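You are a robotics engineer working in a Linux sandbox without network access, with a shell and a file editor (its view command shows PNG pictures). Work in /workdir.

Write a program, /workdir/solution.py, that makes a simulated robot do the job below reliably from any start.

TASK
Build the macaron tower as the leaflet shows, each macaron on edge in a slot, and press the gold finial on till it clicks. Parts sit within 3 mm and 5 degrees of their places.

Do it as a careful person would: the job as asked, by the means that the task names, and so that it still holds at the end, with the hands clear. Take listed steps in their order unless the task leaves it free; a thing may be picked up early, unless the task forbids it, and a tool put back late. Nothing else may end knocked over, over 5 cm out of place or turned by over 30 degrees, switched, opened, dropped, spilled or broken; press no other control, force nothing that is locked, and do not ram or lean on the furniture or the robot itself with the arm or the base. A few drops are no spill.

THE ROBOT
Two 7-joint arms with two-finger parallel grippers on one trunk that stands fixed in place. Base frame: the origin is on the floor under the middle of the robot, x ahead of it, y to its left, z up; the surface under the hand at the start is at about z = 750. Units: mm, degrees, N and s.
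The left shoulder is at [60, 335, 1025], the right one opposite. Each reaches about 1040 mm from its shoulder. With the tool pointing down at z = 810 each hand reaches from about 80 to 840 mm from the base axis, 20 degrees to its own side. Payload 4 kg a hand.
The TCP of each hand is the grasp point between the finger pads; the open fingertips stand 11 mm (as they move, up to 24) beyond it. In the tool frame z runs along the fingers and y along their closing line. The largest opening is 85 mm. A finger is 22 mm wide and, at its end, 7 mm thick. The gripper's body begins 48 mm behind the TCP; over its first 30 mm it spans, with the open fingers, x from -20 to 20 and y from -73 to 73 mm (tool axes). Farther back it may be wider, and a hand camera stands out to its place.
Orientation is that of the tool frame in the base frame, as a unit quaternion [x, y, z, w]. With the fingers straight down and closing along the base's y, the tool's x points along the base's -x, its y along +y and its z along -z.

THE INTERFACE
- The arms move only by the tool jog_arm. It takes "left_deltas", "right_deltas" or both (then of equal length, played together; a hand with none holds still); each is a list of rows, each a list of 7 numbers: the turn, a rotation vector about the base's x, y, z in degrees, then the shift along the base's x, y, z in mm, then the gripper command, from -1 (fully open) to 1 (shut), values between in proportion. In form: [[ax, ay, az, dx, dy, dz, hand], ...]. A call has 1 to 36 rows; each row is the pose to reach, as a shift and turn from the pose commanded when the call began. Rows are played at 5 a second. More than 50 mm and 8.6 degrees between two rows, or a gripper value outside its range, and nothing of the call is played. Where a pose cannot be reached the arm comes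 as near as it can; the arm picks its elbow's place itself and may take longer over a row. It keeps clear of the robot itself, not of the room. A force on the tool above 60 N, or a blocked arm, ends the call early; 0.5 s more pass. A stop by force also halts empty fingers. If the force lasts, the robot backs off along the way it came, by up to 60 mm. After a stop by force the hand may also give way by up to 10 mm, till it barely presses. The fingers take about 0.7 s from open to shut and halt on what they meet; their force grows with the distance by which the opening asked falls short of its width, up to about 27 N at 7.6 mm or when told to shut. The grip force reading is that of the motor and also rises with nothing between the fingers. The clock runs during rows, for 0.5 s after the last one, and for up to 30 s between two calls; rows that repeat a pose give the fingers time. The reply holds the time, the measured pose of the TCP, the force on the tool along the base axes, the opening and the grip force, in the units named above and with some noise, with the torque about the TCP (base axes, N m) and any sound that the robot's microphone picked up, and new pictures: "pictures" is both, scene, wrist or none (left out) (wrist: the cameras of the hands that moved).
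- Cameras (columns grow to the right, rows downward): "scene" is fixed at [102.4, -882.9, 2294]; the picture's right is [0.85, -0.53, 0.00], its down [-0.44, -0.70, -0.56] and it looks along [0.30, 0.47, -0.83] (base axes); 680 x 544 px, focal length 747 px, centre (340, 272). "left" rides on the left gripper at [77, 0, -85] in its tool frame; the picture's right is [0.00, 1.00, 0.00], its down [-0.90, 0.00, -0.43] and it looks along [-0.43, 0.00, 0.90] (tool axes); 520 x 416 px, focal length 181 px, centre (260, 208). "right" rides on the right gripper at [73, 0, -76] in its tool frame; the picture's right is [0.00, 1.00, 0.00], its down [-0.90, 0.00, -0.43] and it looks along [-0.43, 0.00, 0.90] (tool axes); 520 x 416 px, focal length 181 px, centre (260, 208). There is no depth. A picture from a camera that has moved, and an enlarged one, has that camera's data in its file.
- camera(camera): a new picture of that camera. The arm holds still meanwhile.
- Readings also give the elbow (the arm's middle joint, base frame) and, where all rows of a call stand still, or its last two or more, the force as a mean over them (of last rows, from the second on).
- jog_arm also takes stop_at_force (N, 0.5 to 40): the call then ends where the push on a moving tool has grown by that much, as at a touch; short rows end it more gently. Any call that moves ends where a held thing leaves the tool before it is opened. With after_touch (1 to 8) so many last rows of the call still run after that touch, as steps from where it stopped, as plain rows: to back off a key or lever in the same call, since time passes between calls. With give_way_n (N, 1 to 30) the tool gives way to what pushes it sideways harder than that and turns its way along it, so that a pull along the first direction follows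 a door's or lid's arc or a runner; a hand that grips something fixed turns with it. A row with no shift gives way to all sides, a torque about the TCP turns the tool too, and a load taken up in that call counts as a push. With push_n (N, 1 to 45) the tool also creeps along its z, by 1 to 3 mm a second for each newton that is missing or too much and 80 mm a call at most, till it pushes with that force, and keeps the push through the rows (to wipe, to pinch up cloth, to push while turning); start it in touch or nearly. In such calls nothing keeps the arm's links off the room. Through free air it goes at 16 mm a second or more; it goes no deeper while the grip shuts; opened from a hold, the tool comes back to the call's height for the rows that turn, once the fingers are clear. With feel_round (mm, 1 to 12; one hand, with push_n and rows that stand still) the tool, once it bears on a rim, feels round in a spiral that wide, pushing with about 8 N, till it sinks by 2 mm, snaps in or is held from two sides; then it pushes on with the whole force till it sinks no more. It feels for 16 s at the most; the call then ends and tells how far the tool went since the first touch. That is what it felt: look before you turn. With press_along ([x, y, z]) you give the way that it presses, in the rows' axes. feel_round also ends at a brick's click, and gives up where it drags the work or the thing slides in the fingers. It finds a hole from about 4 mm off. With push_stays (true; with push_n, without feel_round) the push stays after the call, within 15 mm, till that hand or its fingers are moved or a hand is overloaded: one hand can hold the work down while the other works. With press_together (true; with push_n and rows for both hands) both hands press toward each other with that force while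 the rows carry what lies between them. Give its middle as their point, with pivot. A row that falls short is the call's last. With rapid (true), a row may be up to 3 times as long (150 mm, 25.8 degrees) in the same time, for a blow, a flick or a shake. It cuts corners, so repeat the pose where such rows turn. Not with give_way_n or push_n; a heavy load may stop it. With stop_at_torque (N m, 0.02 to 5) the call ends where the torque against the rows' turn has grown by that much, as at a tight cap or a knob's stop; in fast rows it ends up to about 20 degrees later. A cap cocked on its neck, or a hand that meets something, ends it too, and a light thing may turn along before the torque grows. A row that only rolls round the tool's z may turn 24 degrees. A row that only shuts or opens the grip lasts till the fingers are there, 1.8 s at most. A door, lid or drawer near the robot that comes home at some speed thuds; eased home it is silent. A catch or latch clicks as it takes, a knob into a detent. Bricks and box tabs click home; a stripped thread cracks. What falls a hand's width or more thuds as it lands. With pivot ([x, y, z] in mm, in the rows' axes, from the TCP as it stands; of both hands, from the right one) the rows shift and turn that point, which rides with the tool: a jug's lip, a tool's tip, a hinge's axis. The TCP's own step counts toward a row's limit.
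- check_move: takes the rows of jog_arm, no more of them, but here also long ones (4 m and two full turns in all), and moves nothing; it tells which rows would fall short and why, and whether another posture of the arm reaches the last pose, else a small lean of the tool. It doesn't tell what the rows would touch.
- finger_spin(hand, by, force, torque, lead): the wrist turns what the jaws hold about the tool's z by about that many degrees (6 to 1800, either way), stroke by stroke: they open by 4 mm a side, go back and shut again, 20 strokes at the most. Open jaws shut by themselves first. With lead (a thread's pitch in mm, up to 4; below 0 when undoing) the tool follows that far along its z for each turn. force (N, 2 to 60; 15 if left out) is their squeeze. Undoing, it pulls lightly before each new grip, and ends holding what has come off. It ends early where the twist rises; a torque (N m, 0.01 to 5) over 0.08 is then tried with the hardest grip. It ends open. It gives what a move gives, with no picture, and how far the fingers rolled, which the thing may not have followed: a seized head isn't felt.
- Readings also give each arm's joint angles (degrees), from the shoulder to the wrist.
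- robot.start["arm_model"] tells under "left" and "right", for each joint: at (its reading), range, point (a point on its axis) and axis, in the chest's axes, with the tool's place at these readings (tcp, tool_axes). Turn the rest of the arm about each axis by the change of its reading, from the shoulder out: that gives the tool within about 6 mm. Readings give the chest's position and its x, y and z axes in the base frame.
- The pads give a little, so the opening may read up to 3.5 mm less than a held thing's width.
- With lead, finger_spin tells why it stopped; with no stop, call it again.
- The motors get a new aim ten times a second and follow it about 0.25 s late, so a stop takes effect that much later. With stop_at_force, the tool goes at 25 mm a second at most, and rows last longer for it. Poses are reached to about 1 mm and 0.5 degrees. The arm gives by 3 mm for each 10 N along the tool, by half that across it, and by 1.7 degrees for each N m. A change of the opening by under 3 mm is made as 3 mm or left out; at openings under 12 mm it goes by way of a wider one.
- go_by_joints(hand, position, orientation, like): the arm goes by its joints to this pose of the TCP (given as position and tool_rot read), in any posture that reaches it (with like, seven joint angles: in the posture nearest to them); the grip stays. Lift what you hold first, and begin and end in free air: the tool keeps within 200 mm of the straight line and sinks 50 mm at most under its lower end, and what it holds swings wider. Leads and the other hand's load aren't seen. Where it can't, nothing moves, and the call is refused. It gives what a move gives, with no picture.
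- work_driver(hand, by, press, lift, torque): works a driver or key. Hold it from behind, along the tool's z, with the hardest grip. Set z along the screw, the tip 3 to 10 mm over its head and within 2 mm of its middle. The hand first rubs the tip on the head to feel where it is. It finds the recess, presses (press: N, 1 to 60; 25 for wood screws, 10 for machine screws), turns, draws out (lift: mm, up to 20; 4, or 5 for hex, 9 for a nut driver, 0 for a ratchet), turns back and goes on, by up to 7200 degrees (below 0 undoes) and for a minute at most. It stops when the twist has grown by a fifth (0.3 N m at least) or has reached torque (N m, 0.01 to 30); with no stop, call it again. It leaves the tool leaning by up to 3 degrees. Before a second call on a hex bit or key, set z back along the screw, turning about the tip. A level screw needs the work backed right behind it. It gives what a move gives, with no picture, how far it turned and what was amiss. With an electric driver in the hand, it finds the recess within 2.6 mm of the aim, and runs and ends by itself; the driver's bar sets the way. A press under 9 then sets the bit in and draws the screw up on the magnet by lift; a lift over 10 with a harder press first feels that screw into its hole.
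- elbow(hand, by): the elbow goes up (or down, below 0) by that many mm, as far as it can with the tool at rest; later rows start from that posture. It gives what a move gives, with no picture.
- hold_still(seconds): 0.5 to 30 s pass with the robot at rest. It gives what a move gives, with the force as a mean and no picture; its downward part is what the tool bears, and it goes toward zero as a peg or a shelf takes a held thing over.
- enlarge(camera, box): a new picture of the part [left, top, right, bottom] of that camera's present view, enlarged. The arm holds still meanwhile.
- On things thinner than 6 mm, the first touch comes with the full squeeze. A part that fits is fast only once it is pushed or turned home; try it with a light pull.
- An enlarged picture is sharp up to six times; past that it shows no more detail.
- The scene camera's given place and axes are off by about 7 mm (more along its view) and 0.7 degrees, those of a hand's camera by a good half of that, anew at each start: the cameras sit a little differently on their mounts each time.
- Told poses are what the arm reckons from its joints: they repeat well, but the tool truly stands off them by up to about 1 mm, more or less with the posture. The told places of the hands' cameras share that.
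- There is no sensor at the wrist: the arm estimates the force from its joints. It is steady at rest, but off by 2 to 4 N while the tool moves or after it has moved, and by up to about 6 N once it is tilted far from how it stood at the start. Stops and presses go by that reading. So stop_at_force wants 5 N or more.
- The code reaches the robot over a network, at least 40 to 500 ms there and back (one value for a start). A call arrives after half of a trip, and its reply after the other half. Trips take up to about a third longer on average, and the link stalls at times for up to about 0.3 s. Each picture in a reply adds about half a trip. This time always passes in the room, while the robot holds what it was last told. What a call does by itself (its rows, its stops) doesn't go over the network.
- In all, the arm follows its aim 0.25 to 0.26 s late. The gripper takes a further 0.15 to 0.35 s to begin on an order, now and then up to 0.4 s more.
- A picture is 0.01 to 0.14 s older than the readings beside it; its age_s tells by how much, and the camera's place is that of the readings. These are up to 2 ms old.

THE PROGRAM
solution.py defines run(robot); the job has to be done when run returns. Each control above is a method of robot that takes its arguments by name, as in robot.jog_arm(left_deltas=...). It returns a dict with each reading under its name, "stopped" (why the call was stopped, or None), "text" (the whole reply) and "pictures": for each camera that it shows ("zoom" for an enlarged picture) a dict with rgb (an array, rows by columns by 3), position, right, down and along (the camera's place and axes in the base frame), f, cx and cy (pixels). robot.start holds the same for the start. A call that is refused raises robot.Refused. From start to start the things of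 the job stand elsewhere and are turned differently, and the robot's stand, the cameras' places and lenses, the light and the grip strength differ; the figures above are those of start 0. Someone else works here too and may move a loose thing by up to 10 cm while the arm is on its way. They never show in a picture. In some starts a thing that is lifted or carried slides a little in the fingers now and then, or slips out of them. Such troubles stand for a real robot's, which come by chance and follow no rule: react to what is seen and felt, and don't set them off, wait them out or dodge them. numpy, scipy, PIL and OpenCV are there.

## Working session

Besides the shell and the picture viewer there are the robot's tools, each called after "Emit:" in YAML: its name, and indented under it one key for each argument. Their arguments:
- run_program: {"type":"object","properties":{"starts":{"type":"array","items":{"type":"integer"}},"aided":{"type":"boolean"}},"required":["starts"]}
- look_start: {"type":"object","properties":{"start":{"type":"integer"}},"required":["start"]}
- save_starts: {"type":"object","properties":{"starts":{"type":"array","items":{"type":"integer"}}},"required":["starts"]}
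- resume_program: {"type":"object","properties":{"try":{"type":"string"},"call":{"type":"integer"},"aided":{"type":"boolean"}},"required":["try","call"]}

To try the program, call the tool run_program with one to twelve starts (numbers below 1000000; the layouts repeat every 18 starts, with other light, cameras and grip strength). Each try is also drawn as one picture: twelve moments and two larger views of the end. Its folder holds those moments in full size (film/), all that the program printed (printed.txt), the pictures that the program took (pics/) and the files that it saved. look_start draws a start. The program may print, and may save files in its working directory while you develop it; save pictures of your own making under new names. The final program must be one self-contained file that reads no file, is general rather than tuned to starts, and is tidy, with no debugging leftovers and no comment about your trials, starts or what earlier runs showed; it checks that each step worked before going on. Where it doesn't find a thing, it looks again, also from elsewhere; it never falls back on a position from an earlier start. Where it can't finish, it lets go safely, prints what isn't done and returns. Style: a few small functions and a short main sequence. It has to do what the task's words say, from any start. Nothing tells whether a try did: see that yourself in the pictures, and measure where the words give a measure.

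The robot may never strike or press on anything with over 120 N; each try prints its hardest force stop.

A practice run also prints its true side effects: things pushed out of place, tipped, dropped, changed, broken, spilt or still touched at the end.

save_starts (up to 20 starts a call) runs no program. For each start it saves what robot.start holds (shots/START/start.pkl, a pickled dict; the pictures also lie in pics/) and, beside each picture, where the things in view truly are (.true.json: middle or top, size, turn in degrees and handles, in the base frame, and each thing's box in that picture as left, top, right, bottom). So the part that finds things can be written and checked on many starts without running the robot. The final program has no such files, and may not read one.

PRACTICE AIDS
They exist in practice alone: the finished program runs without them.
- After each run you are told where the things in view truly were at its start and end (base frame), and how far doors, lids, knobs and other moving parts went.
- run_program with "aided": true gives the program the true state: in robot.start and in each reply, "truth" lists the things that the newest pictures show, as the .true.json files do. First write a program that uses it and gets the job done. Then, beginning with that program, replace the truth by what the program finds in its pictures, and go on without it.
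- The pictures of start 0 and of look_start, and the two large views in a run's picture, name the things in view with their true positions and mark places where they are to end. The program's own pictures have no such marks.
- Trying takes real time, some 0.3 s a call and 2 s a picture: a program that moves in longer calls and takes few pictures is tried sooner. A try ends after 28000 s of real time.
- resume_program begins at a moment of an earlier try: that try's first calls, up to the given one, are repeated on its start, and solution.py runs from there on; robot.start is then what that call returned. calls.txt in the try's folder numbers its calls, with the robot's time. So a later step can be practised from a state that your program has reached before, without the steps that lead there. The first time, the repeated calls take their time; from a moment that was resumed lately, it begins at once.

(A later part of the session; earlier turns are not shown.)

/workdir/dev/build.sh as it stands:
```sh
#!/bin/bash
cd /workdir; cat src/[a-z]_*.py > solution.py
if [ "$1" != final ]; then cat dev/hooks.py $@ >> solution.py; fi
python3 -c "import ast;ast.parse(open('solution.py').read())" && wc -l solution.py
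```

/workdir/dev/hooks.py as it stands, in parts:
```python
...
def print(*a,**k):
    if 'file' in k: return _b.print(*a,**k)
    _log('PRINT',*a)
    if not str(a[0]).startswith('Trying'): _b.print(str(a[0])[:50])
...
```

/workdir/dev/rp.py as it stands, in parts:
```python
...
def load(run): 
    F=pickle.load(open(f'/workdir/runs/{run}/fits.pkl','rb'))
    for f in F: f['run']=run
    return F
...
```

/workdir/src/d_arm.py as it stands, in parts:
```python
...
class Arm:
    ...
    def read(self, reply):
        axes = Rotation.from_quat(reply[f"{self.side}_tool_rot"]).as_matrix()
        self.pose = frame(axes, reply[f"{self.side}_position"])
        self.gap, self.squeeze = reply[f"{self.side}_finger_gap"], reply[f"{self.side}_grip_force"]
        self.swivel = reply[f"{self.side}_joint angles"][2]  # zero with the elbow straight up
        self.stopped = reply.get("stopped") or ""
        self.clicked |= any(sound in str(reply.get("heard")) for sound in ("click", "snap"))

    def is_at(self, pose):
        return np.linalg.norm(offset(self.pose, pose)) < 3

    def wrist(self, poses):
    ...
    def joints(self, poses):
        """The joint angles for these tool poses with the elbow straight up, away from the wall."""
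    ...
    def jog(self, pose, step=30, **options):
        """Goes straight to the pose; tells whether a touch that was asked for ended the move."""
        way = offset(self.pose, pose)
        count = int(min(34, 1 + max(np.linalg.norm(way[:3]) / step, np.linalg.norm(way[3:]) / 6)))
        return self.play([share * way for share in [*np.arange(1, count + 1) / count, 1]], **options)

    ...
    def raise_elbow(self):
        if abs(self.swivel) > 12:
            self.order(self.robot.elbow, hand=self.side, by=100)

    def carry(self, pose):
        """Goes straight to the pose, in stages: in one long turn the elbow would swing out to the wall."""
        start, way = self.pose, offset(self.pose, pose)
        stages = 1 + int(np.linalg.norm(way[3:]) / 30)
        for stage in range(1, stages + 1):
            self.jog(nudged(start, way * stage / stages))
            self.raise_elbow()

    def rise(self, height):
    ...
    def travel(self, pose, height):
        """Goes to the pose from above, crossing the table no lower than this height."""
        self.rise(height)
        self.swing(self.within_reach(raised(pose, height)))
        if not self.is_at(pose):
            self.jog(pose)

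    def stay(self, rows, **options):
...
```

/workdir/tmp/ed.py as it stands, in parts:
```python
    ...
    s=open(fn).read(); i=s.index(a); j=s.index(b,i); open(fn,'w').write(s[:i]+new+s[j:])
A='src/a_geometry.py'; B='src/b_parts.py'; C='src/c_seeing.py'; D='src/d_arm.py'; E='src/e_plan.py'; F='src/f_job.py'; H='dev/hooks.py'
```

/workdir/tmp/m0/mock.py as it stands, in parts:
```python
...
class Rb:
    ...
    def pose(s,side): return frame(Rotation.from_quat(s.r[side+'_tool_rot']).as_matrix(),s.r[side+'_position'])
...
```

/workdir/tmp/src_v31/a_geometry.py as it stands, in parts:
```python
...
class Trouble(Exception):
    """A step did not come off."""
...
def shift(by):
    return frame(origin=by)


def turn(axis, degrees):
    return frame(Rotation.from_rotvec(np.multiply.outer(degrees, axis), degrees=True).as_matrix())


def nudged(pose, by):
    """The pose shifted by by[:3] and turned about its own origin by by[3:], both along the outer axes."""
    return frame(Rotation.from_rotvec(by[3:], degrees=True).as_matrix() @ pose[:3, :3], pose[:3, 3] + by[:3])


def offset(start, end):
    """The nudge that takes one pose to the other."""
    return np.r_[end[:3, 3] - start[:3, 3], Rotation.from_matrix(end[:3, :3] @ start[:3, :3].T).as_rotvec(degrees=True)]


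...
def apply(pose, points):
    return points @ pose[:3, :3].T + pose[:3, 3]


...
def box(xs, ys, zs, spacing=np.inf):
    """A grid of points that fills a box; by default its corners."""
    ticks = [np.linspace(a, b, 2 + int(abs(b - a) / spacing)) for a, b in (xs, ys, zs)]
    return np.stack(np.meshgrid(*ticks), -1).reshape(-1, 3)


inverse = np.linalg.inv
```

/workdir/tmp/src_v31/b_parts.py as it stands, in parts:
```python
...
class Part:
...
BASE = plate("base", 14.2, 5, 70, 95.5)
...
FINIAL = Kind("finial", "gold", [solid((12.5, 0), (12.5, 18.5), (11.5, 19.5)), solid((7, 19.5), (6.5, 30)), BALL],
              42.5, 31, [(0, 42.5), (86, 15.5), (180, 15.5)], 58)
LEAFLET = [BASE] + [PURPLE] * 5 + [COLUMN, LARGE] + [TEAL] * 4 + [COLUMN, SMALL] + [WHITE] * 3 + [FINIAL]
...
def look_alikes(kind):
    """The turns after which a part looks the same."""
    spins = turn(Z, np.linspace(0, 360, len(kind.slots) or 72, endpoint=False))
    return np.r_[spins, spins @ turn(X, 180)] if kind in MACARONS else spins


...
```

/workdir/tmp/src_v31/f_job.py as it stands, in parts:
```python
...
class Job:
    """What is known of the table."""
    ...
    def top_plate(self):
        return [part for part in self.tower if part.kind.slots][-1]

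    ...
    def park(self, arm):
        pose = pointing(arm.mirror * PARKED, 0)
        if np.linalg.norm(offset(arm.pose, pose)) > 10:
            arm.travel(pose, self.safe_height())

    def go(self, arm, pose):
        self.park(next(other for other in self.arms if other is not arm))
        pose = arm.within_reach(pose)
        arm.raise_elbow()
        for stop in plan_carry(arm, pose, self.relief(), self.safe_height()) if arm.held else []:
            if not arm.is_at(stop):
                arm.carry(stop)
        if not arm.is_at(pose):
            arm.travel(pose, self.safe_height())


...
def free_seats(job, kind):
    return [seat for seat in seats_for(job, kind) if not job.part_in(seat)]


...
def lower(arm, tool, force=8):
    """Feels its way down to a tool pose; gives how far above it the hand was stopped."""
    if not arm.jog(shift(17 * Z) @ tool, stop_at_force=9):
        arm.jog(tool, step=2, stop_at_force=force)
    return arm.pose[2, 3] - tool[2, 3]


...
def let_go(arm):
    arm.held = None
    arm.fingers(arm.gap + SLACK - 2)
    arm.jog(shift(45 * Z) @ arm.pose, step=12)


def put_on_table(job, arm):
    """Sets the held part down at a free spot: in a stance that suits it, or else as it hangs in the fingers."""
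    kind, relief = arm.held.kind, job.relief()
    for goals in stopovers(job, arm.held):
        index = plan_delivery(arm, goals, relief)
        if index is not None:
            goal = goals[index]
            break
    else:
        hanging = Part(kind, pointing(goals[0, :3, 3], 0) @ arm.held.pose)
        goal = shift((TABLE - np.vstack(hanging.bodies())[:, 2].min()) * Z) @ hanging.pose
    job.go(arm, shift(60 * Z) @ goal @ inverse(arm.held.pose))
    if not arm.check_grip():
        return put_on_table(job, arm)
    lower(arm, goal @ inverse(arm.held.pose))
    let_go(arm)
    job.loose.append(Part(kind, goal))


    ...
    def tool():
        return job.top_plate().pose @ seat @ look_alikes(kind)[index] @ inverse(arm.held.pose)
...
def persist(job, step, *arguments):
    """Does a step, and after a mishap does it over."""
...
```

```bash
cd /workdir && for r in 074_start918 074_start900; do echo == $r; n=$(grep -n 'CHOOSE finial' runs/$r/log.txt | head -1 | cut -d: -f1); sed -n "$n,\$p" runs/$r/log.txt | grep -v -E 'MEAN|SEE' | head -62 | cut -c1-260; done
```

```text
== 074_start918
937s #753 CHOOSE finial right cost 3.06 seat False mid 51 at [ 602.6 -434.7  765.5] lean 36 camz 0.59 head 16 width 31 depth 10.0 cpu 0.2
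942s #754     go_ r [ 564.1 -445.9 1046.7] F [-0.6, -0.5, 1.5] gap 38.0 0.1 q [-27  12   1 104 -38  42  67] elb -374    
944s #755     jog r [ 564.1 -446.   841.5] F [-0.1, -1.1, 0.1] gap 38.0 0.1 q [-57  43 -44 120 -72  -4 117] elb -571    
946s #756     jog r [ 564.2 -445.9  841.5] F [-0.2, -1.3, 0.3] gap 44.9 0.1 q [-57  43 -44 120 -72  -4 117] elb -571    
948s #759     jog r [ 594.7 -435.6  816.1] F [-1.3, -0.3, -0.3] gap 44.9 0.1 q [-55  50 -48 116 -69 -12 116] elb -598    
950s #760     jog r [ 594.6 -435.3  793. ] F [-1.0, 0.0, 1.0] gap 44.9 0.0 q [-57  56 -51 116 -62 -17 112] elb -624 9   
952s #761     jog r [ 594.4 -435.6  777. ] F [-1.1, -0.2, 0.8] gap 44.9 0.1 q [-58  60 -54 116 -59 -21 112] elb -641 8   
952s #761 LOWER short 0.7 off [-0.3  0.1  0.7  0.   0.2 -0.1] cpu 0.0
954s #762     jog r [ 594.4 -435.7  776.9] F [-1.1, 0.7, 1.0] gap 30.8 31.1 q [-58  60 -53 116 -59 -20 113] elb -640    
956s #763     jog r [ 595.  -435.8  821.5] F [-0.6, -0.5, -1.0] gap 30.8 31.3 q [-54  48 -45 116 -71  -8 117] elb -584    
956s #765 FIT check_grip 0.97 74 d [ 0.1 -0.3 -0.8  0.2 -0.3 -0.3] finial [ 615.3 -429.9  809.8] tilt 85.7 az -164 | err [-0.7  0.1 -0.2] tyaw 5.0 ttilt 86
956s #765 PLAN_DELIVERY lean 50 camz -0.76 head -60 cpu 0.0
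960s #766     elb r [ 595.1 -435.8  821.5] F [-0.2, -1.2, -0.2] gap 30.8 31.7 q [-48  44 -36 116 -21  -3  64] elb -553    
960s #766 PLAN_CARRY finial from 822 [ 595.1 -435.8] in [0.  5.8] low 860 861 stops 3 turn 109 safe 1047 cpu 0.0
961s #767     jog r [ 594.8 -430.4  821.5] F [-0.8, -1.0, -0.5] gap 30.8 31.1 q [-48  44 -36 116 -21  -3  64] elb -549    
965s #768     elb r [ 594.8 -430.2  821.7] F [0.2, 0.0, -1.2] gap 30.8 31.6 q [-34  39 -16 117  74 -13 -37] elb -481    
967s #769     jog r [ 594.7 -430.2  860.4] F [-0.4, -0.4, -0.8] gap 30.8 31.0 q [-36  34 -19 116 104 -12 -68] elb -472    
969s #770     elb r [ 594.8 -429.9  859.6] F [-0.5, -0.1, -0.9] gap 30.8 31.4 q [-27  33  -5 116  96 -19 -63] elb -437    
971s #771     jog r [ 559.3 -325.9  859.7] F [0.2, -1.0, 0.3] gap 30.8 31.2 q [  15   32   32  110  128  -39 -131] elb -274    
972s #772     elb r [ 559.4 -325.9  859.8] F [-0.9, -0.3, 0.3] gap 30.8 31.2 q [   9   31   23  110  134  -35 -137] elb -302    
974s #773     jog r [ 523.9 -221.7  860.7] F [0.5, -0.5, -0.9] gap 30.8 31.0 q [  23   37   32  100  137  -58 -170] elb -233    
976s #774     elb r [ 524.  -222.2  860.7] F [0.2, -0.1, -1.1] gap 30.8 31.9 q [  19   36   26   99  141  -56 -174] elb -255    
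978s #775     jog r [ 490.2 -122.8  860.5] F [0.9, -1.0, -1.1] gap 30.8 31.4 q [  47   73   89   93   98 -118 -176] elb -41    
979s #776     elb r [ 490.3 -123.2  860.4] F [0.8, -1.0, -1.0] gap 30.8 31.5 q [  47   73   89   93   98 -117 -176] elb -41    
980s #777     jog r [ 489.2 -123.1  860.1] F [0.9, -0.1, -1.7] gap 30.8 30.9 q [  47   73   88   93   98 -117 -175] elb -41    
981s #778     elb r [ 489.2 -123.1  860.1] F [0.9, -0.1, -1.7] gap 30.8 31.1 q [  47   73   88   93   98 -117 -175] elb -41    
982s #779     jog r [ 487.8 -122.2  859.7] F [1.0, -0.5, -1.3] gap 30.8 31.1 q [  47   73   88   94   98 -117 -175] elb -41    
983s #780     elb r [ 487.7 -121.9  859.8] F [0.8, -0.1, -1.1] gap 30.8 31.5 q [  47   73   88   93   98 -118 -175] elb -43    
984s #781     jog r [ 486.3 -123.5  876.8] F [1.9, -0.8, -1.2] gap 30.8 31.5 q [  47   71   89   93   99 -118 -175] elb -45    
984s #782 REFUSED go_by_joints it found no way there; nothing moved {'position': array([ 453.,  -14., 1047.]), 'like': array([ 12.,  34.,   0.,  80., -47.,  87., -61.])}
984s #783 REFUSED go_by_joints it found no way there; nothing moved {'position': array([477., -62., 958.]), 'like': array([ 10.,  37.,   0.,  86., -40.,  76., -44.])}
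984s #784 REFUSED go_by_joints it found no way there; nothing moved {'position': array([484., -91., 916.]), 'like': array([  9.,  38.,   0.,  89., -36.,  70., -36.])}
985s #785     jog r [ 485.4 -123.   878.5] F [1.1, -0.2, -1.8] gap 30.8 31.3 q [  47   70   89   94   99 -118 -175] elb -44    
985s #786 REFUSED go_by_joints it found no way there; nothing moved {'position': array([477., -62., 958.]), 'like': array([ 10.,  37.,   0.,  86., -40.,  76., -44.])}
986s #787     jog r [ 484.4 -122.8  879.6] F [0.9, 0.3, -1.8] gap 30.8 31.0 q [  47   70   88   94  100 -117 -175] elb -46    
986s #788 REFUSED go_by_joints it found no way there; nothing moved {'position': array([ 453.,  -14., 1047.]), 'like': array([ 12.,  34.,   0.,  80., -47.,  87., -61.])}
986s #789 REFUSED go_by_joints it found no way there; nothing moved {'position': array([476., -62., 959.]), 'like': array([ 10.,  37.,   0.,  86., -40.,  76., -44.])}
988s #790     jog r [ 483.7 -122.1  880.7] F [1.5, -0.3, -1.5] gap 30.8 32.1 q [  47   70   88   94  100 -118 -175] elb -48    
988s #791 REFUSED go_by_joints it found no way there; nothing moved {'position': array([ 453.,  -14., 1047.]), 'like': array([ 12.,  34.,   0.,  80., -47.,  87., -61.])}
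989s #792     jog r [ 482.7 -122.2  882.1] F [1.5, -1.2, -2.2] gap 30.8 31.8 q [  47   69   88   94  100 -118 -176] elb -47    
990s #793     jog r [ 481.2 -120.6  882.2] F [1.2, -1.1, -2.3] gap 30.8 31.6 q [  48   69   88   94  100 -117 -176] elb -46    
990s #795 FIT check_grip 0.97 74 d [ 0.4  0.1  0.2 -0.3 -1.2  0.4] finial [ 483.3 -115.2  858.3] tilt 22.1 az 170
991s #796     jog r [ 479.4 -119.7  880.1] F [1.1, -0.4, -1.3] gap 30.8 31.5 q [  47   69   88   94  100 -118 -175] elb -47 9   
992s #797     jog r [ 478.1 -117.9  877.7] F [1.1, -0.6, -1.3] gap 30.8 31.6 q [  47   70   87   95  100 -118 -176] elb -46 8   
992s #797 LOWER short 76.7 off [  24.8 -104.2   76.7   -6.6  -21.4   14.6] cpu 0.0
994s #798     jog r [ 478.  -117.6  877.4] F [1.4, -1.3, -1.1] gap 43.2 0.1 q [  47   70   87   95  100 -118 -175] elb -46    
995s #799     jog r [ 476.7 -119.   888.2] F [1.2, -0.3, -0.8] gap 43.2 0.0 q [  47   68   87   95  101 -118 -176] elb -48    
995s #799 CHOOSE finial right cost 0.51 seat True mid 55 at [448.4  -4.9 792.5] lean 20 camz -0.34 head -40 width 31 depth 10.0 cpu 0.3
996s #800     elb r [ 476.9 -119.2  888.3] F [0.6, -0.5, -0.9] gap 43.2 0.1 q [  47   68   87   95  101 -118 -176] elb -48    
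997s #801     jog r [ 475.6 -119.9  896.3] F [0.7, -0.1, -1.3] gap 43.2 0.0 q [  48   67   88   95  101 -118 -175] elb -50    
1008s #802     go_ r [ 466.2  -19.7 1047.3] F [0.9, -0.6, -0.3] gap 43.2 0.0 q [ 25  34  -2  63 -17  91 -66] elb -236    
1011s #803     jog r [467.  -20.6 876.5] F [1.4, -0.9, -0.5] gap 43.2 0.1 q [ 25  42  -2  81 -19  66 -58] elb -217    
1012s #804     jog r [466.9 -20.5 876.9] F [1.4, -0.9, -0.5] gap 43.2 0.0 q [ 25  42  -2  81 -19  66 -58] elb -217    
1012s #806 TROUBLE the finial is not where it was
1012s #806 PRINT Trying again: the finial is not where it was.
1015s #807     jog r [ 466.5  -20.5 1047.3] F [0.1, -0.2, -0.9] gap 43.2 0.0 q [ 25  34  -2  64 -18  91 -66] elb -234    
1022s #808     go_ r [ 574.2  -49.2 1111.7] F [0.8, -0.6, -0.9] gap 43.2 0.1 q [ 28  42  -2  32   1 106  61] elb -202    
1022s #810 SEAT 0.08 63 finial [637.6 -13.4 940.6] tilt 2.8 az -1 | err [187.6  89.6 175.6] tyaw -155.0 ttilt 86
1022s #812 FIT check_tower 0.28 169 d [-3.7  4.1 -0.   0.   0.   0. ] small tier [637.1  -8.9 906. ] tilt 0.1 az -89 yaw -168.4 | err [-47.9  -2.9   3. ] tyaw -130.0 ttilt 31 dyaw 51.6
1022s #813 TROUBLE the tower is not where it was
1022s #813 PRINT Trying again: the tower is not where it was.
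1022s #815 SEAT 0.08 63 finial [637.7 -13.3 940.6] tilt 2.8 az -2 | err [187.7  89.7 175.6] tyaw -155.0 ttilt 86
== 074_start900
1082s #784 CHOOSE finial right cost 3.02 seat False mid 51 at [ 603.5 -436.   765.5] lean 36 camz 0.59 head 16 width 31 depth 10.0 cpu 0.2
1085s #785     elb r [ 611.  -102.3 1046.9] F [-0.1, -2.5, 0.9] gap 37.5 0.0 q [  6  32 -14  66  -9  70  56] elb -311    
1088s #786     go_ r [ 564.6 -447.3 1047.4] F [-0.4, -2.7, -1.2] gap 37.5 0.1 q [-28  12  -1 104 -36  42  66] elb -377    
1091s #787     jog r [ 564.9 -446.9  840.6] F [1.1, -2.2, 0.6] gap 37.5 0.0 q [-58  44 -46 120 -73  -6 119] elb -579    
1092s #788     jog r [ 565.  -446.8  840.6] F [1.2, -1.9, 0.8] gap 44.8 0.0 q [-58  44 -46 120 -73  -6 119] elb -579    
1095s #791     jog r [ 596.8 -435.4  815.7] F [-1.0, -2.1, -0.1] gap 44.8 0.0 q [-55  51 -48 116 -69 -12 116] elb -599    
1097s #792     jog r [ 596.4 -436.   793.9] F [-1.4, -1.4, -0.6] gap 44.8 0.2 q [-57  56 -52 116 -63 -16 114] elb -626 9   
1099s #793     jog r [ 596.1 -435.7  776.3] F [-0.2, -2.6, 1.1] gap 44.8 0.0 q [-58  60 -53 116 -58 -20 111] elb -640 8   
1099s #793 LOWER short 0.0 off [-0.2  0.   0.   0.   0.  -0.2] cpu 0.0
1101s #794     jog r [ 596.1 -435.6  776.3] F [-0.6, -2.7, 0.6] gap 31.3 25.3 q [-58  60 -53 116 -58 -20 111] elb -640    
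1103s #795     jog r [ 595.8 -436.6  821.3] F [0.0, -2.3, -0.3] gap 31.3 24.3 q [-55  49 -47 116 -72 -10 118] elb -591    
1103s #797 FIT check_grip 0.90 81 d [ 0.4  0.2 -0.1  0.  -0.8  0. ] finial [ 616.9 -431.1  809.7] tilt 85.2 az -164
1103s #797 PLAN_DELIVERY lean 50 camz -0.77 head -60 cpu 0.0
1107s #798     elb r [ 595.8 -435.9  820.8] F [0.4, -2.6, 0.2] gap 31.3 24.3 q [-48  44 -36 116 -17  -3  60] elb -552    
1107s #798 PLAN_CARRY finial from 821 [ 595.8 -435.9] in [0.  5.9] low 860 861 stops 3 turn 110 safe 1047 cpu 0.0
1108s #799     jog r [ 595.8 -430.3  821.1] F [-1.0, -2.2, -1.5] gap 31.3 24.9 q [-47  44 -36 116 -18  -4  60] elb -549    
1113s #800     elb r [ 596.  -429.9  821.3] F [-1.0, -3.2, -1.1] gap 31.3 24.8 q [-32  39 -13 117  75 -15 -39] elb -471    
1115s #801     jog r [ 595.6 -429.7  859.8] F [-1.7, -1.9, 0.0] gap 31.3 24.6 q [-31  34 -12 116  98 -15 -64] elb -453    
1117s #802     jog r [ 560.  -326.4  859.7] F [-1.4, -1.7, 0.4] gap 31.3 24.8 q [  14   32   30  110  129  -38 -133] elb -280    
1119s #803     elb r [ 560.1 -326.2  860.4] F [-0.5, -1.1, 0.9] gap 31.3 24.5 q [   8   31   21  110  135  -34 -138] elb -305    
1121s #804     jog r [ 524.4 -221.9  860.3] F [0.7, 0.2, 0.0] gap 31.3 24.4 q [  24   38   35   99  136  -60 -170] elb -227    
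1122s #805     elb r [ 524.9 -221.4  860.3] F [-1.1, -0.4, 0.6] gap 31.3 24.3 q [  20   37   28   99  140  -57 -174] elb -248    
1124s #806     jog r [ 489.5 -123.5  861.2] F [0.3, 0.3, 0.1] gap 31.3 25.3 q [  47   72   88   93   98 -117 -175] elb -43    
1125s #807     elb r [ 489.7 -123.8  861. ] F [0.5, 0.3, 0.4] gap 31.3 24.2 q [  47   72   88   93   98 -117 -175] elb -42    
1126s #808     jog r [ 488.6 -123.4  860.7] F [1.0, -1.0, -0.1] gap 31.3 25.2 q [  47   72   88   93   98 -117 -175] elb -43    
1128s #809     elb r [ 488.6 -123.4  860.5] F [1.1, -1.0, -0.2] gap 31.3 25.0 q [  47   72   88   93   98 -117 -175] elb -41    
1128s #810     jog r [ 487.3 -122.1  859.9] F [-0.8, -1.0, 0.9] gap 31.3 25.1 q [  47   72   88   93   98 -117 -175] elb -43    
1130s #811     elb r [ 487.6 -122.9  860.1] F [-0.4, -1.8, 1.7] gap 31.3 24.7 q [  47   72   88   93   98 -118 -175] elb -44    
1131s #812     jog r [ 486.2 -124.4  877.5] F [0.6, -3.7, -0.7] gap 31.3 24.6 q [  47   70   89   93   99 -118 -175] elb -44    
1131s #813 REFUSED go_by_joints it found no way there; nothing moved {'position': array([ 454.,  -14., 1047.]), 'like': array([ 12.,  34.,   0.,  80., -47.,  87., -61.])}
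1131s #814 REFUSED go_by_joints it found no way there; nothing moved {'position': array([477., -62., 958.]), 'like': array([ 10.,  37.,   0.,  86., -40.,  76., -44.])}
1131s #815 REFUSED go_by_joints it found no way there; nothing moved {'position': array([483., -91., 917.]), 'like': array([  9.,  38.,   0.,  89., -36.,  70., -36.])}
1133s #816     jog r [ 485.4 -124.   877.9] F [-0.9, -4.3, 0.1] gap 31.3 24.6 q [  47   70   89   94   99 -118 -175] elb -46    
1133s #817 REFUSED go_by_joints it found no way there; nothing moved {'position': array([477., -62., 958.]), 'like': array([ 10.,  37.,   0.,  86., -40.,  76., -44.])}
1134s #818     jog r [ 484.6 -122.6  880. ] F [-1.0, -1.7, 0.8] gap 31.3 24.4 q [  47   70   89   94   99 -118 -175] elb -44    
1134s #819 REFUSED go_by_joints it found no way there; nothing moved {'position': array([ 454.,  -14., 1047.]), 'like': array([ 12.,  34.,   0.,  80., -47.,  87., -61.])}
1134s #820 REFUSED go_by_joints it found no way there; nothing moved {'position': array([477., -62., 959.]), 'like': array([ 10.,  37.,   0.,  86., -40.,  76., -44.])}
1136s #821     jog r [ 483.6 -122.5  880.9] F [0.3, -1.3, -1.5] gap 31.3 24.4 q [  47   69   88   93  100 -118 -176] elb -47    
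1136s #822 REFUSED go_by_joints it found no way there; nothing moved {'position': array([ 454.,  -14., 1047.]), 'like': array([ 12.,  34.,   0.,  80., -47.,  87., -61.])}
1137s #823     jog r [ 482.4 -122.1  882.9] F [0.9, -0.7, -0.7] gap 31.3 25.3 q [  47   69   88   94  100 -117 -175] elb -47    
1138s #824     jog r [ 481.1 -121.5  882.4] F [0.5, -1.2, -1.8] gap 31.3 25.0 q [  47   69   88   94  100 -117 -175] elb -47    
1138s #826 FIT check_grip 0.94 80 d [ 1.   0.3 -1.1 -0.3 -0.4  0.3] finial [ 483.8 -117.4  859. ] tilt 23.1 az 170
1140s #827     jog r [ 479.5 -120.   879.9] F [1.0, -2.3, 0.1] gap 31.3 24.4 q [  47   69   87   94  100 -117 -175] elb -47 9   
1142s #828     jog r [ 478.1 -118.3  877.6] F [1.2, -2.2, -0.9] gap 31.3 25.2 q [  47   69   87   95  100 -117 -175] elb -47 8   
1142s #828 LOWER short 76.3 off [  25.  -106.1   76.3   -6.4  -21.3   14.5] cpu 0.0
1143s #829     jog r [ 478.1 -118.3  877.5] F [1.4, -2.1, -0.4] gap 43.5 0.1 q [  47   69   87   95  100 -117 -175] elb -47    
1144s #830     jog r [ 476.4 -119.4  888.4] F [0.8, -1.7, 1.3] gap 43.5 0.1 q [  47   68   87   95  101 -118 -175] elb -49    
1144s #830 CHOOSE finial right cost 0.51 seat True mid 56 at [448.4  -4.9 792.5] lean 5 camz 0.09 head 90 width 31 depth 10.0 cpu 0.3
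1146s #831     elb r [ 476.4 -119.4  888.3] F [0.9, -1.5, 1.2] gap 43.5 0.1 q [  47   68   87   95  101 -118 -175] elb -49    
1147s #832     jog r [ 475.8 -120.5  896.5] F [0.2, -0.3, -0.9] gap 43.5 0.1 q [  47   67   88   95  101 -118 -175] elb -50    
1162s #833     go_ r [ 448.2  -11.1 1047. ] F [0.8, -1.9, -0.3] gap 43.5 0.1 q [35 25 -3 75 -3 78 53] elb -234    
1164s #834     jog r [448.9 -10.7 880.6] F [-1.2, -2.7, -1.3] gap 43.5 0.1 q [35 34 -2 93 -3 51 54] elb -200    
1165s #835     jog r [448.9 -10.7 880.7] F [-1.3, -2.7, -1.3] gap 43.5 0.1 q [35 34 -2 93 -3 51 54] elb -200    
1165s #837 TROUBLE the finial is not where it was
1165s #837 PRINT Trying again: the finial is not where it was.
1168s #838     jog r [ 448.5  -11.  1046.9] F [-0.3, 0.2, 0.5] gap 43.5 0.1 q [35 25 -3 75 -3 78 52] elb -234    
1171s #839     go_ r [ 574.8  -50.8 1111.8] F [-0.8, -1.8, 0.4] gap 43.5 0.1 q [ 28  42  -1  32   1 106  61] elb -201    
1171s #841 SEAT 0.08 63 finial [647.1 -14.2 940.8] tilt 2.8 az -179
1171s #843 FIT check_tower 0.27 169 d [-3.3  4.   0.   0.   0.  -0.4] small tier [637.8 -10.3 905.9] tilt 0.2 az -74 yaw -169.7 | err [-51.2 -11.3   0.9] tyaw -102.0 ttilt 44 dyaw 22.3
1171s #844 TROUBLE the tower is not where it was
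1171s #844 PRINT Trying again: the tower is not where it was.
1171s #846 SEAT 0.08 63 finial [647.  -14.3 940.8] tilt 2.6 az -178
```

```bash
cd /workdir && cat > tmp/flip.py <<'E'
import glob,re,sys
import numpy as np
runs=[f for f in sorted(glob.glob('/workdir/runs/*/log.txt')) if int(f.split('/')[-2][:3])>=int(sys.argv[1])]
print(len(runs),'logs')
for f in runs:
    L=open(f).read().split('\n'); ep=None; ch=''; out=[]
    for l in L:
        if ' CHOOSE ' in l: ch=l.split(' CHOOSE ')[1][:22]
        m=re.search(r'#(\d+) +(\w+) (\w) \[([^\]]*)\].* q \[([^\]]*)\]',l)
        if not m: continue
        q=np.array(m.group(5).split(),int)
        if q[5]<3 or abs(q[6])>172 or abs(q[2])>70 or abs(q[4])>165:
            if ep is None: ep=dict(n=m.group(1),side=m.group(3),ch=ch,Q=[],k=0)
            ep['Q'].append(q); ep['last']=m.group(2)
        elif ep and m.group(3)==ep['side']:
            Q=np.array(ep['Q']); out.append(f"   #{ep['n']} {ep['side']} {ep['ch']} calls {len(Q)} min q6 {Q[:,5].min()} max|q7| {abs(Q[:,6]).max()} max|q3| {abs(Q[:,2]).max()} max|q5| {abs(Q[:,4]).max()} ended by {m.group(2)}"); ep=None
    if out: print(f.split('/')[-2]); print('\n'.join(out))
E
python3 tmp/flip.py 48 | head -90; grep -h -B12 -A1 'TROUBLE the fingers missed' runs/074*/log.txt | cut -c1-250 | head -50
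```

```text
50 logs
051_start6
   #735 r column right cost 3.87 calls 5 min q6 -6 max|q7| 108 max|q3| 55 max|q5| 4 ended by jog
062_start0
   #741 r finial right cost 3.03 calls 8 min q6 -21 max|q7| 119 max|q3| 54 max|q5| 73 ended by jog
062_start1
   #56 r  calls 1 min q6 1 max|q7| 4 max|q3| 1 max|q5| 4 ended by jog
068_start0
   #959 r finial right cost 3.06 calls 8 min q6 -19 max|q7| 122 max|q3| 52 max|q5| 76 ended by jog
068_start14
   #1182 r finial right cost 0.15 calls 1 min q6 43 max|q7| 42 max|q3| 85 max|q5| 35 ended by jog
068_start17
   #707 l column left cost 4.70  calls 5 min q6 -7 max|q7| 107 max|q3| 55 max|q5| 7 ended by jog
   #1075 l finial left cost 3.57  calls 2 min q6 -2 max|q7| 134 max|q3| 38 max|q5| 76 ended by jog
068_start8
   #1156 l finial left cost 2.73  calls 2 min q6 1 max|q7| 127 max|q3| 34 max|q5| 70 ended by jog
074_start900
   #787 r finial right cost 3.02 calls 33 min q6 -118 max|q7| 176 max|q3| 89 max|q5| 140 ended by go_
074_start918
   #755 r finial right cost 3.06 calls 34 min q6 -118 max|q7| 176 max|q3| 89 max|q5| 141 ended by go_
```

```bash
cd /workdir && cat tmp/ed.py; python3 - <<'E'
def sub(fn,a,b):
    s=open(fn).read(); assert s.count(a)==1,(fn,a,s.count(a)); open(fn,'w').write(s.replace(a,b))
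D='src/d_arm.py'; F='src/f_job.py'
sub(D,'''        self.swivel = reply[f"{self.side}_joint angles"][2]  # zero with the elbow straight up
''','''        self.swivel = reply[f"{self.side}_joint angles"][2]  # zero with the elbow straight up
        self.bend = reply[f"{self.side}_joint angles"][5]  # below zero once the wrist has flipped over
''')
sub(D,'''    def is_at(self, pose):
        return np.linalg.norm(offset(self.pose, pose)) < 3
''','''    def is_at(self, pose, tolerance=3):
        return np.linalg.norm(offset(self.pose, pose)) < tolerance
''')
sub(D,'''        """Goes straight to the pose, in stages: in one long turn the elbow would swing out to the wall."""
        start, way = self.pose, offset(self.pose, pose)
        stages = 1 + int(np.linalg.norm(way[3:]) / 30)
        for stage in range(1, stages + 1):
            self.jog(nudged(start, way * stage / stages))
            self.raise_elbow()
''','''        """Goes straight to the pose in stages, lest the elbow swing out to the wall or the wrist flip over.
        Tells whether it got there: it gives up with a flipped wrist, and backs out where the arm stalls."""
        start, way = self.pose, offset(self.pose, pose)
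        stages = 1 + int(max(np.linalg.norm(way[3:]), *abs(self.joints(pose) - self.joints(start))) / 30)
        for stage in range(1, stages + 1):
            before, after = self.pose, nudged(start, way * stage / stages)
            if self.bend < 3:
                return False
            self.jog(after)
            if not self.is_at(after, 10):
                self.jog(before)
                return False
            self.raise_elbow()
        return True
''')
sub(D,'''        if not self.is_at(pose):
            self.jog(pose)
''','''        if not (self.is_at(pose) or self.carry(pose)):
            self.jog(pose)
''')
sub(F,'''            if not arm.is_at(stop):
                arm.carry(stop)
''','''            if not (arm.is_at(stop) or arm.carry(stop)):
                break
''')
sub(F,'''    """Feels its way down to a tool pose; gives how far above it the hand was stopped."""
    if not arm.jog(shift(17 * Z) @ tool, stop_at_force=9):
        arm.jog(tool, step=2, stop_at_force=force)
    return arm.pose[2, 3] - tool[2, 3]
''','''    """Feels its way down to a tool pose; gives how far above it the hand was stopped, infinite if the arm stalled."""
    touched = arm.jog(shift(17 * Z) @ tool, stop_at_force=9) or arm.jog(tool, step=2, stop_at_force=force)
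    return arm.pose[2, 3] - tool[2, 3] if touched or arm.is_at(tool, 10) else np.inf
''')
sub(F,'''    lower(arm, goal @ inverse(arm.held.pose))
    let_go(arm)
''','''    if np.isinf(lower(arm, goal @ inverse(arm.held.pose))):
        raise Trouble(f"the {kind.name} did not get down to the table")
    let_go(arm)
''')
E
grep -h 'LOWER' runs/06[2-9]*/log.txt runs/07*/log.txt | python3 -c "
import sys,re,numpy as np
R=[np.array(re.search(r'off \[([^\]]*)\]',l).group(1).split(),float) for l in sys.stdin]
n=np.linalg.norm(R,axis=1); print(len(n),np.percentile(n,[50,90,99])); print(np.array(R)[n>6].round(1)[:40])"
grep -n -B3 -A3 'CHOOSE finial' runs/074_start918/log.txt | head -8 | cut -c1-160; awk '$2>925 && $2<945' runs/074_start918/calls.txt
```

```text
def sub(fn,a,b,n=1):
    s=open(fn).read(); assert s.count(a)>=1,(fn,a); assert n==0 or s.count(a)==n,(fn,a,s.count(a)); open(fn,'w').write(s.replace(a,b))
def between(fn,a,b,new):
    s=open(fn).read(); i=s.index(a); j=s.index(b,i); open(fn,'w').write(s[:i]+new+s[j:])
A='src/a_geometry.py'; B='src/b_parts.py'; C='src/c_seeing.py'; D='src/d_arm.py'; E='src/e_plan.py'; F='src/f_job.py'; H='dev/hooks.py'
1417 [ 0.78102497 26.91297084 28.14795189]
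[[ 0.4  0.4  9.4  0.  -0.1  0. ]
 [ 0.1 -0.2  9.5  0.1 -0.   0.1]
 [ 0.6 -0.3  9.4 -0.1 -0.3  0.1]
 [ 2.4  1.2 13.2  0.5 -0.8 -0.3]
 [ 2.5  0.9 12.6  0.6 -0.8 -0.3]
 [ 1.8  1.1 12.8  0.2 -1.  -0.2]
 [ 1.4  1.6 12.7  0.4 -0.7 -0.2]
 [ 2.1  1.3 12.6  0.2 -1.  -0.2]
 [ 2.   1.2 12.7  0.4 -0.7 -0.2]
 [ 1.1  1.5 12.7  0.5 -0.5 -0.1]
 [ 1.9  1.4 12.7  0.4 -0.6  0.1]
 [ 1.6  0.5 12.7  0.4 -0.7 -0.3]
 [ 0.2  0.9  9.8  0.3 -0.3  0.1]
 [ 0.6 -0.6  9.9  0.1 -0.4  0. ]
 [ 1.5 -0.3  9.6 -0.1 -1.   0.1]
 [ 0.9  0.   9.9 -0.2  0.  -0. ]
 [ 0.4  0.1  9.9 -0.1 -0.3  0.2]
 [ 0.6 -0.   9.4 -0.1 -0.4  0.1]
 [ 0.9  0.4  9.6  0.2 -0.1 -0.2]
 [ 0.8 -0.2  8.2 -0.1 -0.5  0.1]
 [-1.1 -0.5  9.1  0.2  0.2  0.1]
 [ 0.1  0.1 11.5  0.5  0.1  0.1]
 [ 0.3  0.2 11.4  0.2 -0.1  0.2]
 [ 0.6 -0.1 26.7 -0.  -0.3 -0.1]
 [-0.3 -0.9 26.3  0.1 -0.2 -0.2]
 [ 0.9 -1.1 26.2 -0.2  0.1  0.3]
 [ 2.5 -0.7 26.3 -0.  -0.7 -0.2]
 [ 0.9 -0.5 26.1 -0.4 -0.3 -0.2]
 [-0.2 -1.9 26.4 -0.4 -0.2  0.1]
 [ 1.7 -1.2 26.   0.1  0.1 -0.4]
 [ 2.7  0.7 26.1  0.  -0.5  0.4]
 [ 0.4  0.2 26.  -0.  -0.2 -0.1]
 [-0.4  0.6 11.7 -0.  -0.1  0. ]
 [ 1.2  0.3 28.2  0.2 -0.4 -0. ]
 [-0.4  0.6 27.9  0.2  0.1  0. ]
 [ 1.3 -1.4 27.8  0.4 -0.4 -0. ]
 [ 2.  -0.1 26.8  0.1 -0.  -0.1]
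 [ 1.   1.9 26.6  0.2 -0.4  0.1]
 [ 0.7 -0.2 26.9  0.2 -0.4  0.1]
 [ 2.1 -0.1 26.8  0.1 -0.6 -0.1]]
648-937s #749     jog r [ 614.3  -93.5 1053.2] F [0.5, -0.8, -0.6] gap 38.0 0.1 q [ 13  35  -6  58 -10  78  53] elb -280    
649-937s #751 SEAT 0.81 90 white macaron [653.1  24.  911.9] tilt 89.7 az -19 | err [ 0.1  0.  -0.1] tyaw 71.0 ttilt 90
650-937s #753 FIT check_tower 0.88 169 d [ 0.2  0.1  0.1  0.  -0.   0.8] small tier [640.8 -13.  906. ] tilt 0.1 az -92 yaw -168.4 | err [-0.2  0.   0. ] tyaw -
651:937s #753 CHOOSE finial right cost 3.06 seat False mid 51 at [ 602.6 -434.7  765.5] lean 36 camz 0.59 head 16 width 31 depth 10.0 cpu 0.2
652-942s #754     go_ r [ 564.1 -445.9 1046.7] F [-0.6, -0.5, 1.5] gap 38.0 0.1 q [-27  12   1 104 -38  42  67] elb -374    
653-944s #755     jog r [ 564.1 -446.   841.5] F [-0.1, -1.1, 0.1] gap 38.0 0.1 q [-57  43 -44 120 -72  -4 117] elb -571    
654-946s #756     jog r [ 564.2 -445.9  841.5] F [-0.2, -1.3, 0.3] gap 44.9 0.1 q [-57  43 -44 120 -72  -4 117] elb -571    
--
741 926.2 s jog_arm
742 927.3 s jog_arm
743 927.6 s camera
744 927.9 s enlarge
745 929.4 s jog_arm
746 932.1 s jog_arm
747 933.6 s jog_arm
748 935.4 s jog_arm
749 937.3 s jog_arm
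750 937.5 s camera
751 937.9 s enlarge
752 938.2 s camera
753 938.5 s enlarge
754 941.8 s go_by_joints
755 944.3 s jog_arm
```

```bash
cd /workdir && cat > tmp/res918.py <<'E'

# ======== resume (practice only) ========
def _run(robot):
    F=[f for f in _pickle.load(open('/workdir/runs/074_start918/fits.pkl','rb')) if f['n']<=753]
    robot.start.setdefault('arm_model',_pickle.load(open('/workdir/shots/0/start.pkl','rb'))['arm_model'])
    job=Job(robot); eyes={f['side']:(f['eye'],f['grey']) for f in F}
    for a in job.arms: a.eye,a.grey=eyes[a.side]; a.opening=a.gap
    base=[f for f in F if f['who'] in('see','check_tower') and f['kind']=='base' and f['share']>.6][-1]['pose']
    job.tower=[Part(BASE,min(base@look_alikes(BASE),key=lambda p:p[0,0]))]
    for k in LEAFLET[1:-1]: job.tower.append(Part(k,job.top_plate().pose@free_seats(job,k)[0]))
    job.loose=[Part(FINIAL,[f for f in F if f['who']=='see' and f['kind']=='finial' and f['share']>.6][-1]['pose'])]
    job.racks=[apply(shift([515,-251,760])@turn(Z,11),box((-70,70),(-92,92),(0,0))),apply(shift([599,218,760])@turn(Z,3),box((-70,70),(-92,92),(0,0)))]
    while not job.finished: persist(job,next_step)
    _b.print('built')
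    for a in job.arms: job.park(a)
E
dev/build.sh tmp/res918.py
```

```text
1395 solution.py
```

Emit:
resume_program:
  try: "074_start918"
  call: 753
  aided: true

```text
start 918: the program ran to its end; ended at 1052 s after 142 calls; force stops 0; side effects: tw finial is still touched; picture: runs/075_start918/film.png
truly, at the start (base frame, mm): tower base middle [640.0, -13.0, 773.0], turned -80.0 degrees; tower column middle [435.0, 233.0, 776.0], turned -134.0 degrees; large tier middle [768.0, 252.0, 768.0], turned -90.0 degrees; tower column middle [521.0, -397.0, 776.0], turned -154.0 degrees; small tier middle [753.0, -338.0, 768.0], turned -76.0 degrees; purple macaron middle [559.0, 274.0, 780.0], turned 3.0 degrees; purple macaron middle [483.0, -258.0, 780.0], turned 11.0 degrees; purple macaron middle [639.0, 162.0, 780.0], turned 3.0 degrees; purple macaron middle [545.0, -187.0, 780.0], turned 11.0 degrees; purple macaron middle [565.0, 158.0, 780.0], turned 3.0 degrees; teal macaron middle [556.0, -244.0, 780.0], turned 11.0 degrees; teal macaron middle [562.0, 216.0, 780.0], turned 3.0 degrees; teal macaron middle [633.0, 278.0, 780.0], turned 3.0 degrees; teal macaron middle [494.0, -315.0, 780.0], turned 11.0 degrees; white macaron middle [473.0, -201.0, 780.0], turned 11.0 degrees; white macaron middle [636.0, 220.0, 780.0], turned 3.0 degrees
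truly, at the end (base frame, mm): tower base middle [640.0, -13.0, 773.0], turned -80.0 degrees; tower column middle [641.0, -13.0, 874.0], turned -43.0 degrees; large tier middle [640.0, -13.0, 842.0], turned -80.0 degrees; small tier middle [641.0, -13.0, 906.0], turned -79.0 degrees; purple macaron middle [571.0, -25.0, 784.0], turned 10.0 degrees; purple macaron middle [607.0, 49.0, 784.0], turned -63.0 degrees; purple macaron middle [629.0, -82.0, 784.0], turned 81.0 degrees; purple macaron middle [701.0, -44.0, 784.0], turned -26.0 degrees; teal macaron middle [692.0, -3.0, 848.0], turned 10.0 degrees; teal macaron middle [631.0, 38.0, 848.0], turned -79.0 degrees; teal macaron middle [589.0, -23.0, 848.0], turned 10.0 degrees; teal macaron middle [650.0, -65.0, 848.0], turned 100.0 degrees; white macaron middle [653.0, 24.0, 912.0], turned 71.0 degrees; white macaron middle [669.0, -44.0, 912.0], turned -49.0 degrees; white macaron middle [603.0, -20.0, 912.0], turned 11.0 degrees; tower finial middle [468.0, -81.0, 926.0], turned -53.0 degrees
CRASH ution.py", line 1265, in persist
    raise Trouble(reason)
<run_path>.Trouble: the finial did not get down to the table
```

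```bash
cd /workdir; d=$(ls -d runs/* | tail -1); echo $d; grep -v -E 'MEAN|SEE' $d/log.txt | head -60 | cut -c1-200
```

```text
runs/075_start918
0s #0 CHOOSE finial right cost 3.06 seat False mid 51 at [ 602.6 -434.7  765.5] lean 36 camz 0.59 head 16 width 31 depth 10.0 cpu 0.2
942s #1     go_ r [ 563.6 -445.8 1047.4] F [-0.5, -0.3, 1.4] gap 38.0 0.1 q [-26  12   1 104 -37  42  66] elb -373    
943s #2     jog r [ 564.4 -446.   978.7] F [-1.1, 0.3, 0.0] gap 38.0 0.0 q [-29  17  -3 112 -47  32  79] elb -396    
945s #3     jog r [ 563.8 -445.8  909.9] F [-0.1, 0.1, 0.5] gap 38.0 0.0 q [-36  25 -12 117 -61  21  97] elb -440    
946s #4     elb r [ 563.9 -445.7  910.3] F [-0.2, 0.2, 0.4] gap 38.0 0.1 q [-36  25 -12 117 -61  21  97] elb -440    
947s #5     jog r [ 563.8 -445.7  840.3] F [-0.5, -0.1, -0.6] gap 38.0 0.1 q [-58  44 -46 120 -74  -5 120] elb -577    
953s #6     elb r [ 564.1 -445.6  840.5] F [-1.3, -0.5, 0.4] gap 38.0 0.1 q [-55  41 -40 120 -24  -2  69] elb -557    
954s #7     jog r [ 564.1 -445.6  840.5] F [-1.3, -0.6, 0.3] gap 44.9 0.1 q [-55  41 -40 120 -24  -2  69] elb -557    
956s #10     jog r [ 594.6 -436.1  816.1] F [-1.4, -0.3, -0.4] gap 44.9 0.0 q [-49  46 -37 116 -24  -4  68] elb -559    
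958s #11     jog r [ 595.1 -435.5  793. ] F [-0.5, -0.5, 1.5] gap 44.9 0.0 q [-49  49 -37 117 -23  -8  68] elb -573 9   
961s #12     jog r [ 594.8 -435.5  776.6] F [-0.8, -0.4, 1.1] gap 44.9 0.0 q [-49  52 -38 117 -22 -10  68] elb -583 8   
961s #12 LOWER short 0.3 off [-0.2  0.1  0.3  0.   0.  -0.1] cpu 0.0
963s #13     jog r [ 594.7 -435.5  776.4] F [-0.7, -0.7, 1.2] gap 30.8 31.1 q [-49  52 -38 117 -22 -10  68] elb -583    
964s #14     jog r [ 594.6 -435.4  822. ] F [-0.2, 0.0, -1.2] gap 30.8 31.8 q [-48  44 -36 116 -24  -3  66] elb -552    
964s #16 FIT check_grip 0.95 76 d [-0.1 -0.2 -0.7  0.1 -0.6 -0.1] finial [ 614.8 -429.7  810.5] tilt 85.4 az -164
964s #16 PLAN_DELIVERY lean 49 camz -0.76 head -60 cpu 0.0
970s #17     elb r [ 594.9 -435.   821.7] F [-0.3, -0.3, -0.1] gap 30.8 31.3 q [-34  39 -15 117  76 -13 -38] elb -484    
970s #17 PLAN_CARRY finial from 822 [ 594.9 -435. ] in [0. 5.] low 860 861 stops 3 turn 109 safe 1048 cpu 0.0
973s #18     jog r [ 594.6 -436.1 1047.7] F [-0.2, -0.7, -0.3] gap 30.8 31.9 q [ -11   15   16  101  140  -44 -115] elb -355    
973s #19 REFUSED go_by_joints it found no way there; nothing moved {'position': array([ 453.,  -13., 1048.]), 'like': array([ 13.,  34.,   0.,  79., -46.,  87., -61.])}
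973s #20 REFUSED go_by_joints it found no way there; nothing moved {'position': array([ 571., -196., 1030.]), 'like': array([ -5.,  24.,   0.,  90., -40.,  64.,  -1.])}
973s #21 REFUSED go_by_joints it found no way there; nothing moved {'position': array([ 598., -312., 1034.]), 'like': array([-14.,  20.,   0.,  95., -37.,  52.,  30.])}
976s #22     jog r [ 598.5 -311.1 1034.1] F [-0.2, -0.8, 0.0] gap 30.8 31.4 q [  -4   20   14   96  138  -55 -146] elb -343    
976s #23 REFUSED go_by_joints it found no way there; nothing moved {'position': array([ 571., -196., 1030.]), 'like': array([ -5.,  24.,   0.,  90., -40.,  64.,  -1.])}
978s #24     jog r [ 571.5 -196.2 1030.3] F [0.0, -1.2, -0.7] gap 30.8 31.4 q [   7   24   18   90  132  -69 -175] elb -315    
978s #25 REFUSED go_by_joints it found no way there; nothing moved {'position': array([ 453.,  -13., 1048.]), 'like': array([ 13.,  34.,   0.,  79., -46.,  87., -61.])}
978s #26 REFUSED go_by_joints it found no way there; nothing moved {'position': array([ 521.,  -93., 1035.]), 'like': array([  4.,  29.,   0.,  85., -43.,  76., -31.])}
980s #27     jog r [ 542.8 -139.9 1033.4] F [-0.4, -1.0, -0.7] gap 30.8 31.4 q [  43   53   91   88   97 -118 -175] elb -105    
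980s #28 REFUSED go_by_joints it found no way there; nothing moved {'position': array([ 453.,  -13., 1048.]), 'like': array([ 13.,  34.,   0.,  79., -46.,  87., -61.])}
981s #29     jog r [ 541.7 -139.6 1033. ] F [0.5, -0.8, 0.1] gap 30.8 31.7 q [  43   53   91   89   97 -117 -175] elb -105    
982s #30     jog r [ 539.  -138.  1027.4] F [1.5, 0.3, -0.5] gap 30.8 30.8 q [  43   54   91   89   97 -117 -175] elb -102    
982s #32 FIT check_grip 1.00 73 d [ 0.2 -0.2 -0.7  0.2  0.2 -0.2] finial [ 548.1 -129.5 1007.6] tilt 40.2 az -174
984s #33     jog r [ 535.2 -133.8 1019.2] F [0.8, -0.6, -0.2] gap 30.8 31.7 q [  44   54   90   90   97 -117 -175] elb -100 9   
985s #34     jog r [ 531.  -131.6 1011.9] F [1.1, -1.0, -1.3] gap 30.8 31.1 q [  44   55   90   91   98 -117 -175] elb -97 8   
985s #34 LOWER short inf off [  77.7 -118.2  211.1    0.2  -37.9   11.1] cpu 0.0
985s #34 TROUBLE the finial did not get down to the table
985s #34 PRINT Trying again: the finial did not get down to the table.
985s #34 PLAN_DELIVERY lean 49 camz -0.76 head -60 cpu 0.0
986s #35     elb r [ 531.  -131.6 1012.1] F [1.1, -1.0, -1.3] gap 30.8 31.3 q [  44   55   90   91   98 -117 -175] elb -97    
986s #35 PLAN_CARRY finial from 1012 [ 531.  -131.6] in [0. 0.] low 1012 861 stops 3 turn 40 safe 1048 cpu 0.0
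988s #36     jog r [ 530.3 -132.9 1019.7] F [1.3, -0.4, -2.2] gap 30.8 31.3 q [  44   54   90   91   98 -117 -175] elb -100    
988s #37 REFUSED go_by_joints it found no way there; nothing moved {'position': array([ 453.,  -13., 1048.]), 'like': array([ 13.,  34.,   0.,  79., -46.,  87., -61.])}
988s #38 REFUSED go_by_joints it found no way there; nothing moved {'position': array([ 496.,  -67., 1033.]), 'like': array([  7.,  30.,   0.,  84., -44.,  79., -40.])}
988s #39 REFUSED go_by_joints it found no way there; nothing moved {'position': array([ 514.,  -97., 1026.]), 'like': array([  4.,  29.,   0.,  87., -43.,  74., -29.])}
989s #40     jog r [ 529.4 -132.3 1019.7] F [1.4, -0.5, -1.2] gap 30.8 31.0 q [  44   54   90   91   98 -117 -175] elb -98    
989s #41 REFUSED go_by_joints it found no way there; nothing moved {'position': array([ 496.,  -67., 1033.]), 'like': array([  7.,  30.,   0.,  84., -44.,  79., -40.])}
990s #42     jog r [ 527.5 -131.7 1018.7] F [1.1, -0.5, -1.6] gap 30.8 31.4 q [  44   54   90   91   98 -117 -175] elb -98    
990s #43 REFUSED go_by_joints it found no way there; nothing moved {'position': array([ 453.,  -13., 1048.]), 'like': array([ 13.,  34.,   0.,  79., -46.,  87., -61.])}
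990s #44 REFUSED go_by_joints it found no way there; nothing moved {'position': array([ 494.,  -66., 1032.]), 'like': array([  7.,  30.,   0.,  84., -44.,  79., -40.])}
992s #45     jog r [ 526.5 -131.4 1018.3] F [1.3, -0.8, -1.3] gap 30.8 31.6 q [  44   54   90   91   98 -117 -175] elb -99    
992s #46 REFUSED go_by_joints it found no way there; nothing moved {'position': array([ 453.,  -13., 1048.]), 'like': array([ 13.,  34.,   0.,  79., -46.,  87., -61.])}
993s #47     jog r [ 525.8 -129.9 1018.2] F [1.7, -0.9, -0.7] gap 30.8 31.4 q [  45   54   90   92   98 -117 -175] elb -97    
994s #48     jog r [ 523.6 -129.4 1015.2] F [1.1, -1.5, -0.2] gap 30.8 31.6 q [  44   54   90   92   98 -117 -175] elb -97    
994s #50 FIT check_grip 1.00 73 d [ 0.7  0.  -0.1 -0.2 -0.9  0.2] finial [ 531.8 -120.5  994.2] tilt 36.5 az -172
995s #51     jog r [ 518.7 -125.7 1004.9] F [0.7, -0.6, -0.2] gap 30.8 31.6 q [  45   54   89   93   98 -117 -175] elb -94 9   
997s #52     jog r [ 516.6 -123.1  998.8] F [0.8, -1.1, 0.3] gap 30.8 30.9 q [  45   56   89   94   98 -118 -175] elb -90 8   
997s #52 LOWER short inf off [  63.3 -109.7  198.     1.3  -35.4   10.4] cpu 0.0
997s #52 TROUBLE the finial did not get down to the table
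997s #52 PRINT Trying again: the finial did not get down to the table.
997s #52 PLAN_DELIVERY lean 49 camz -0.76 head -60 cpu 0.0
```

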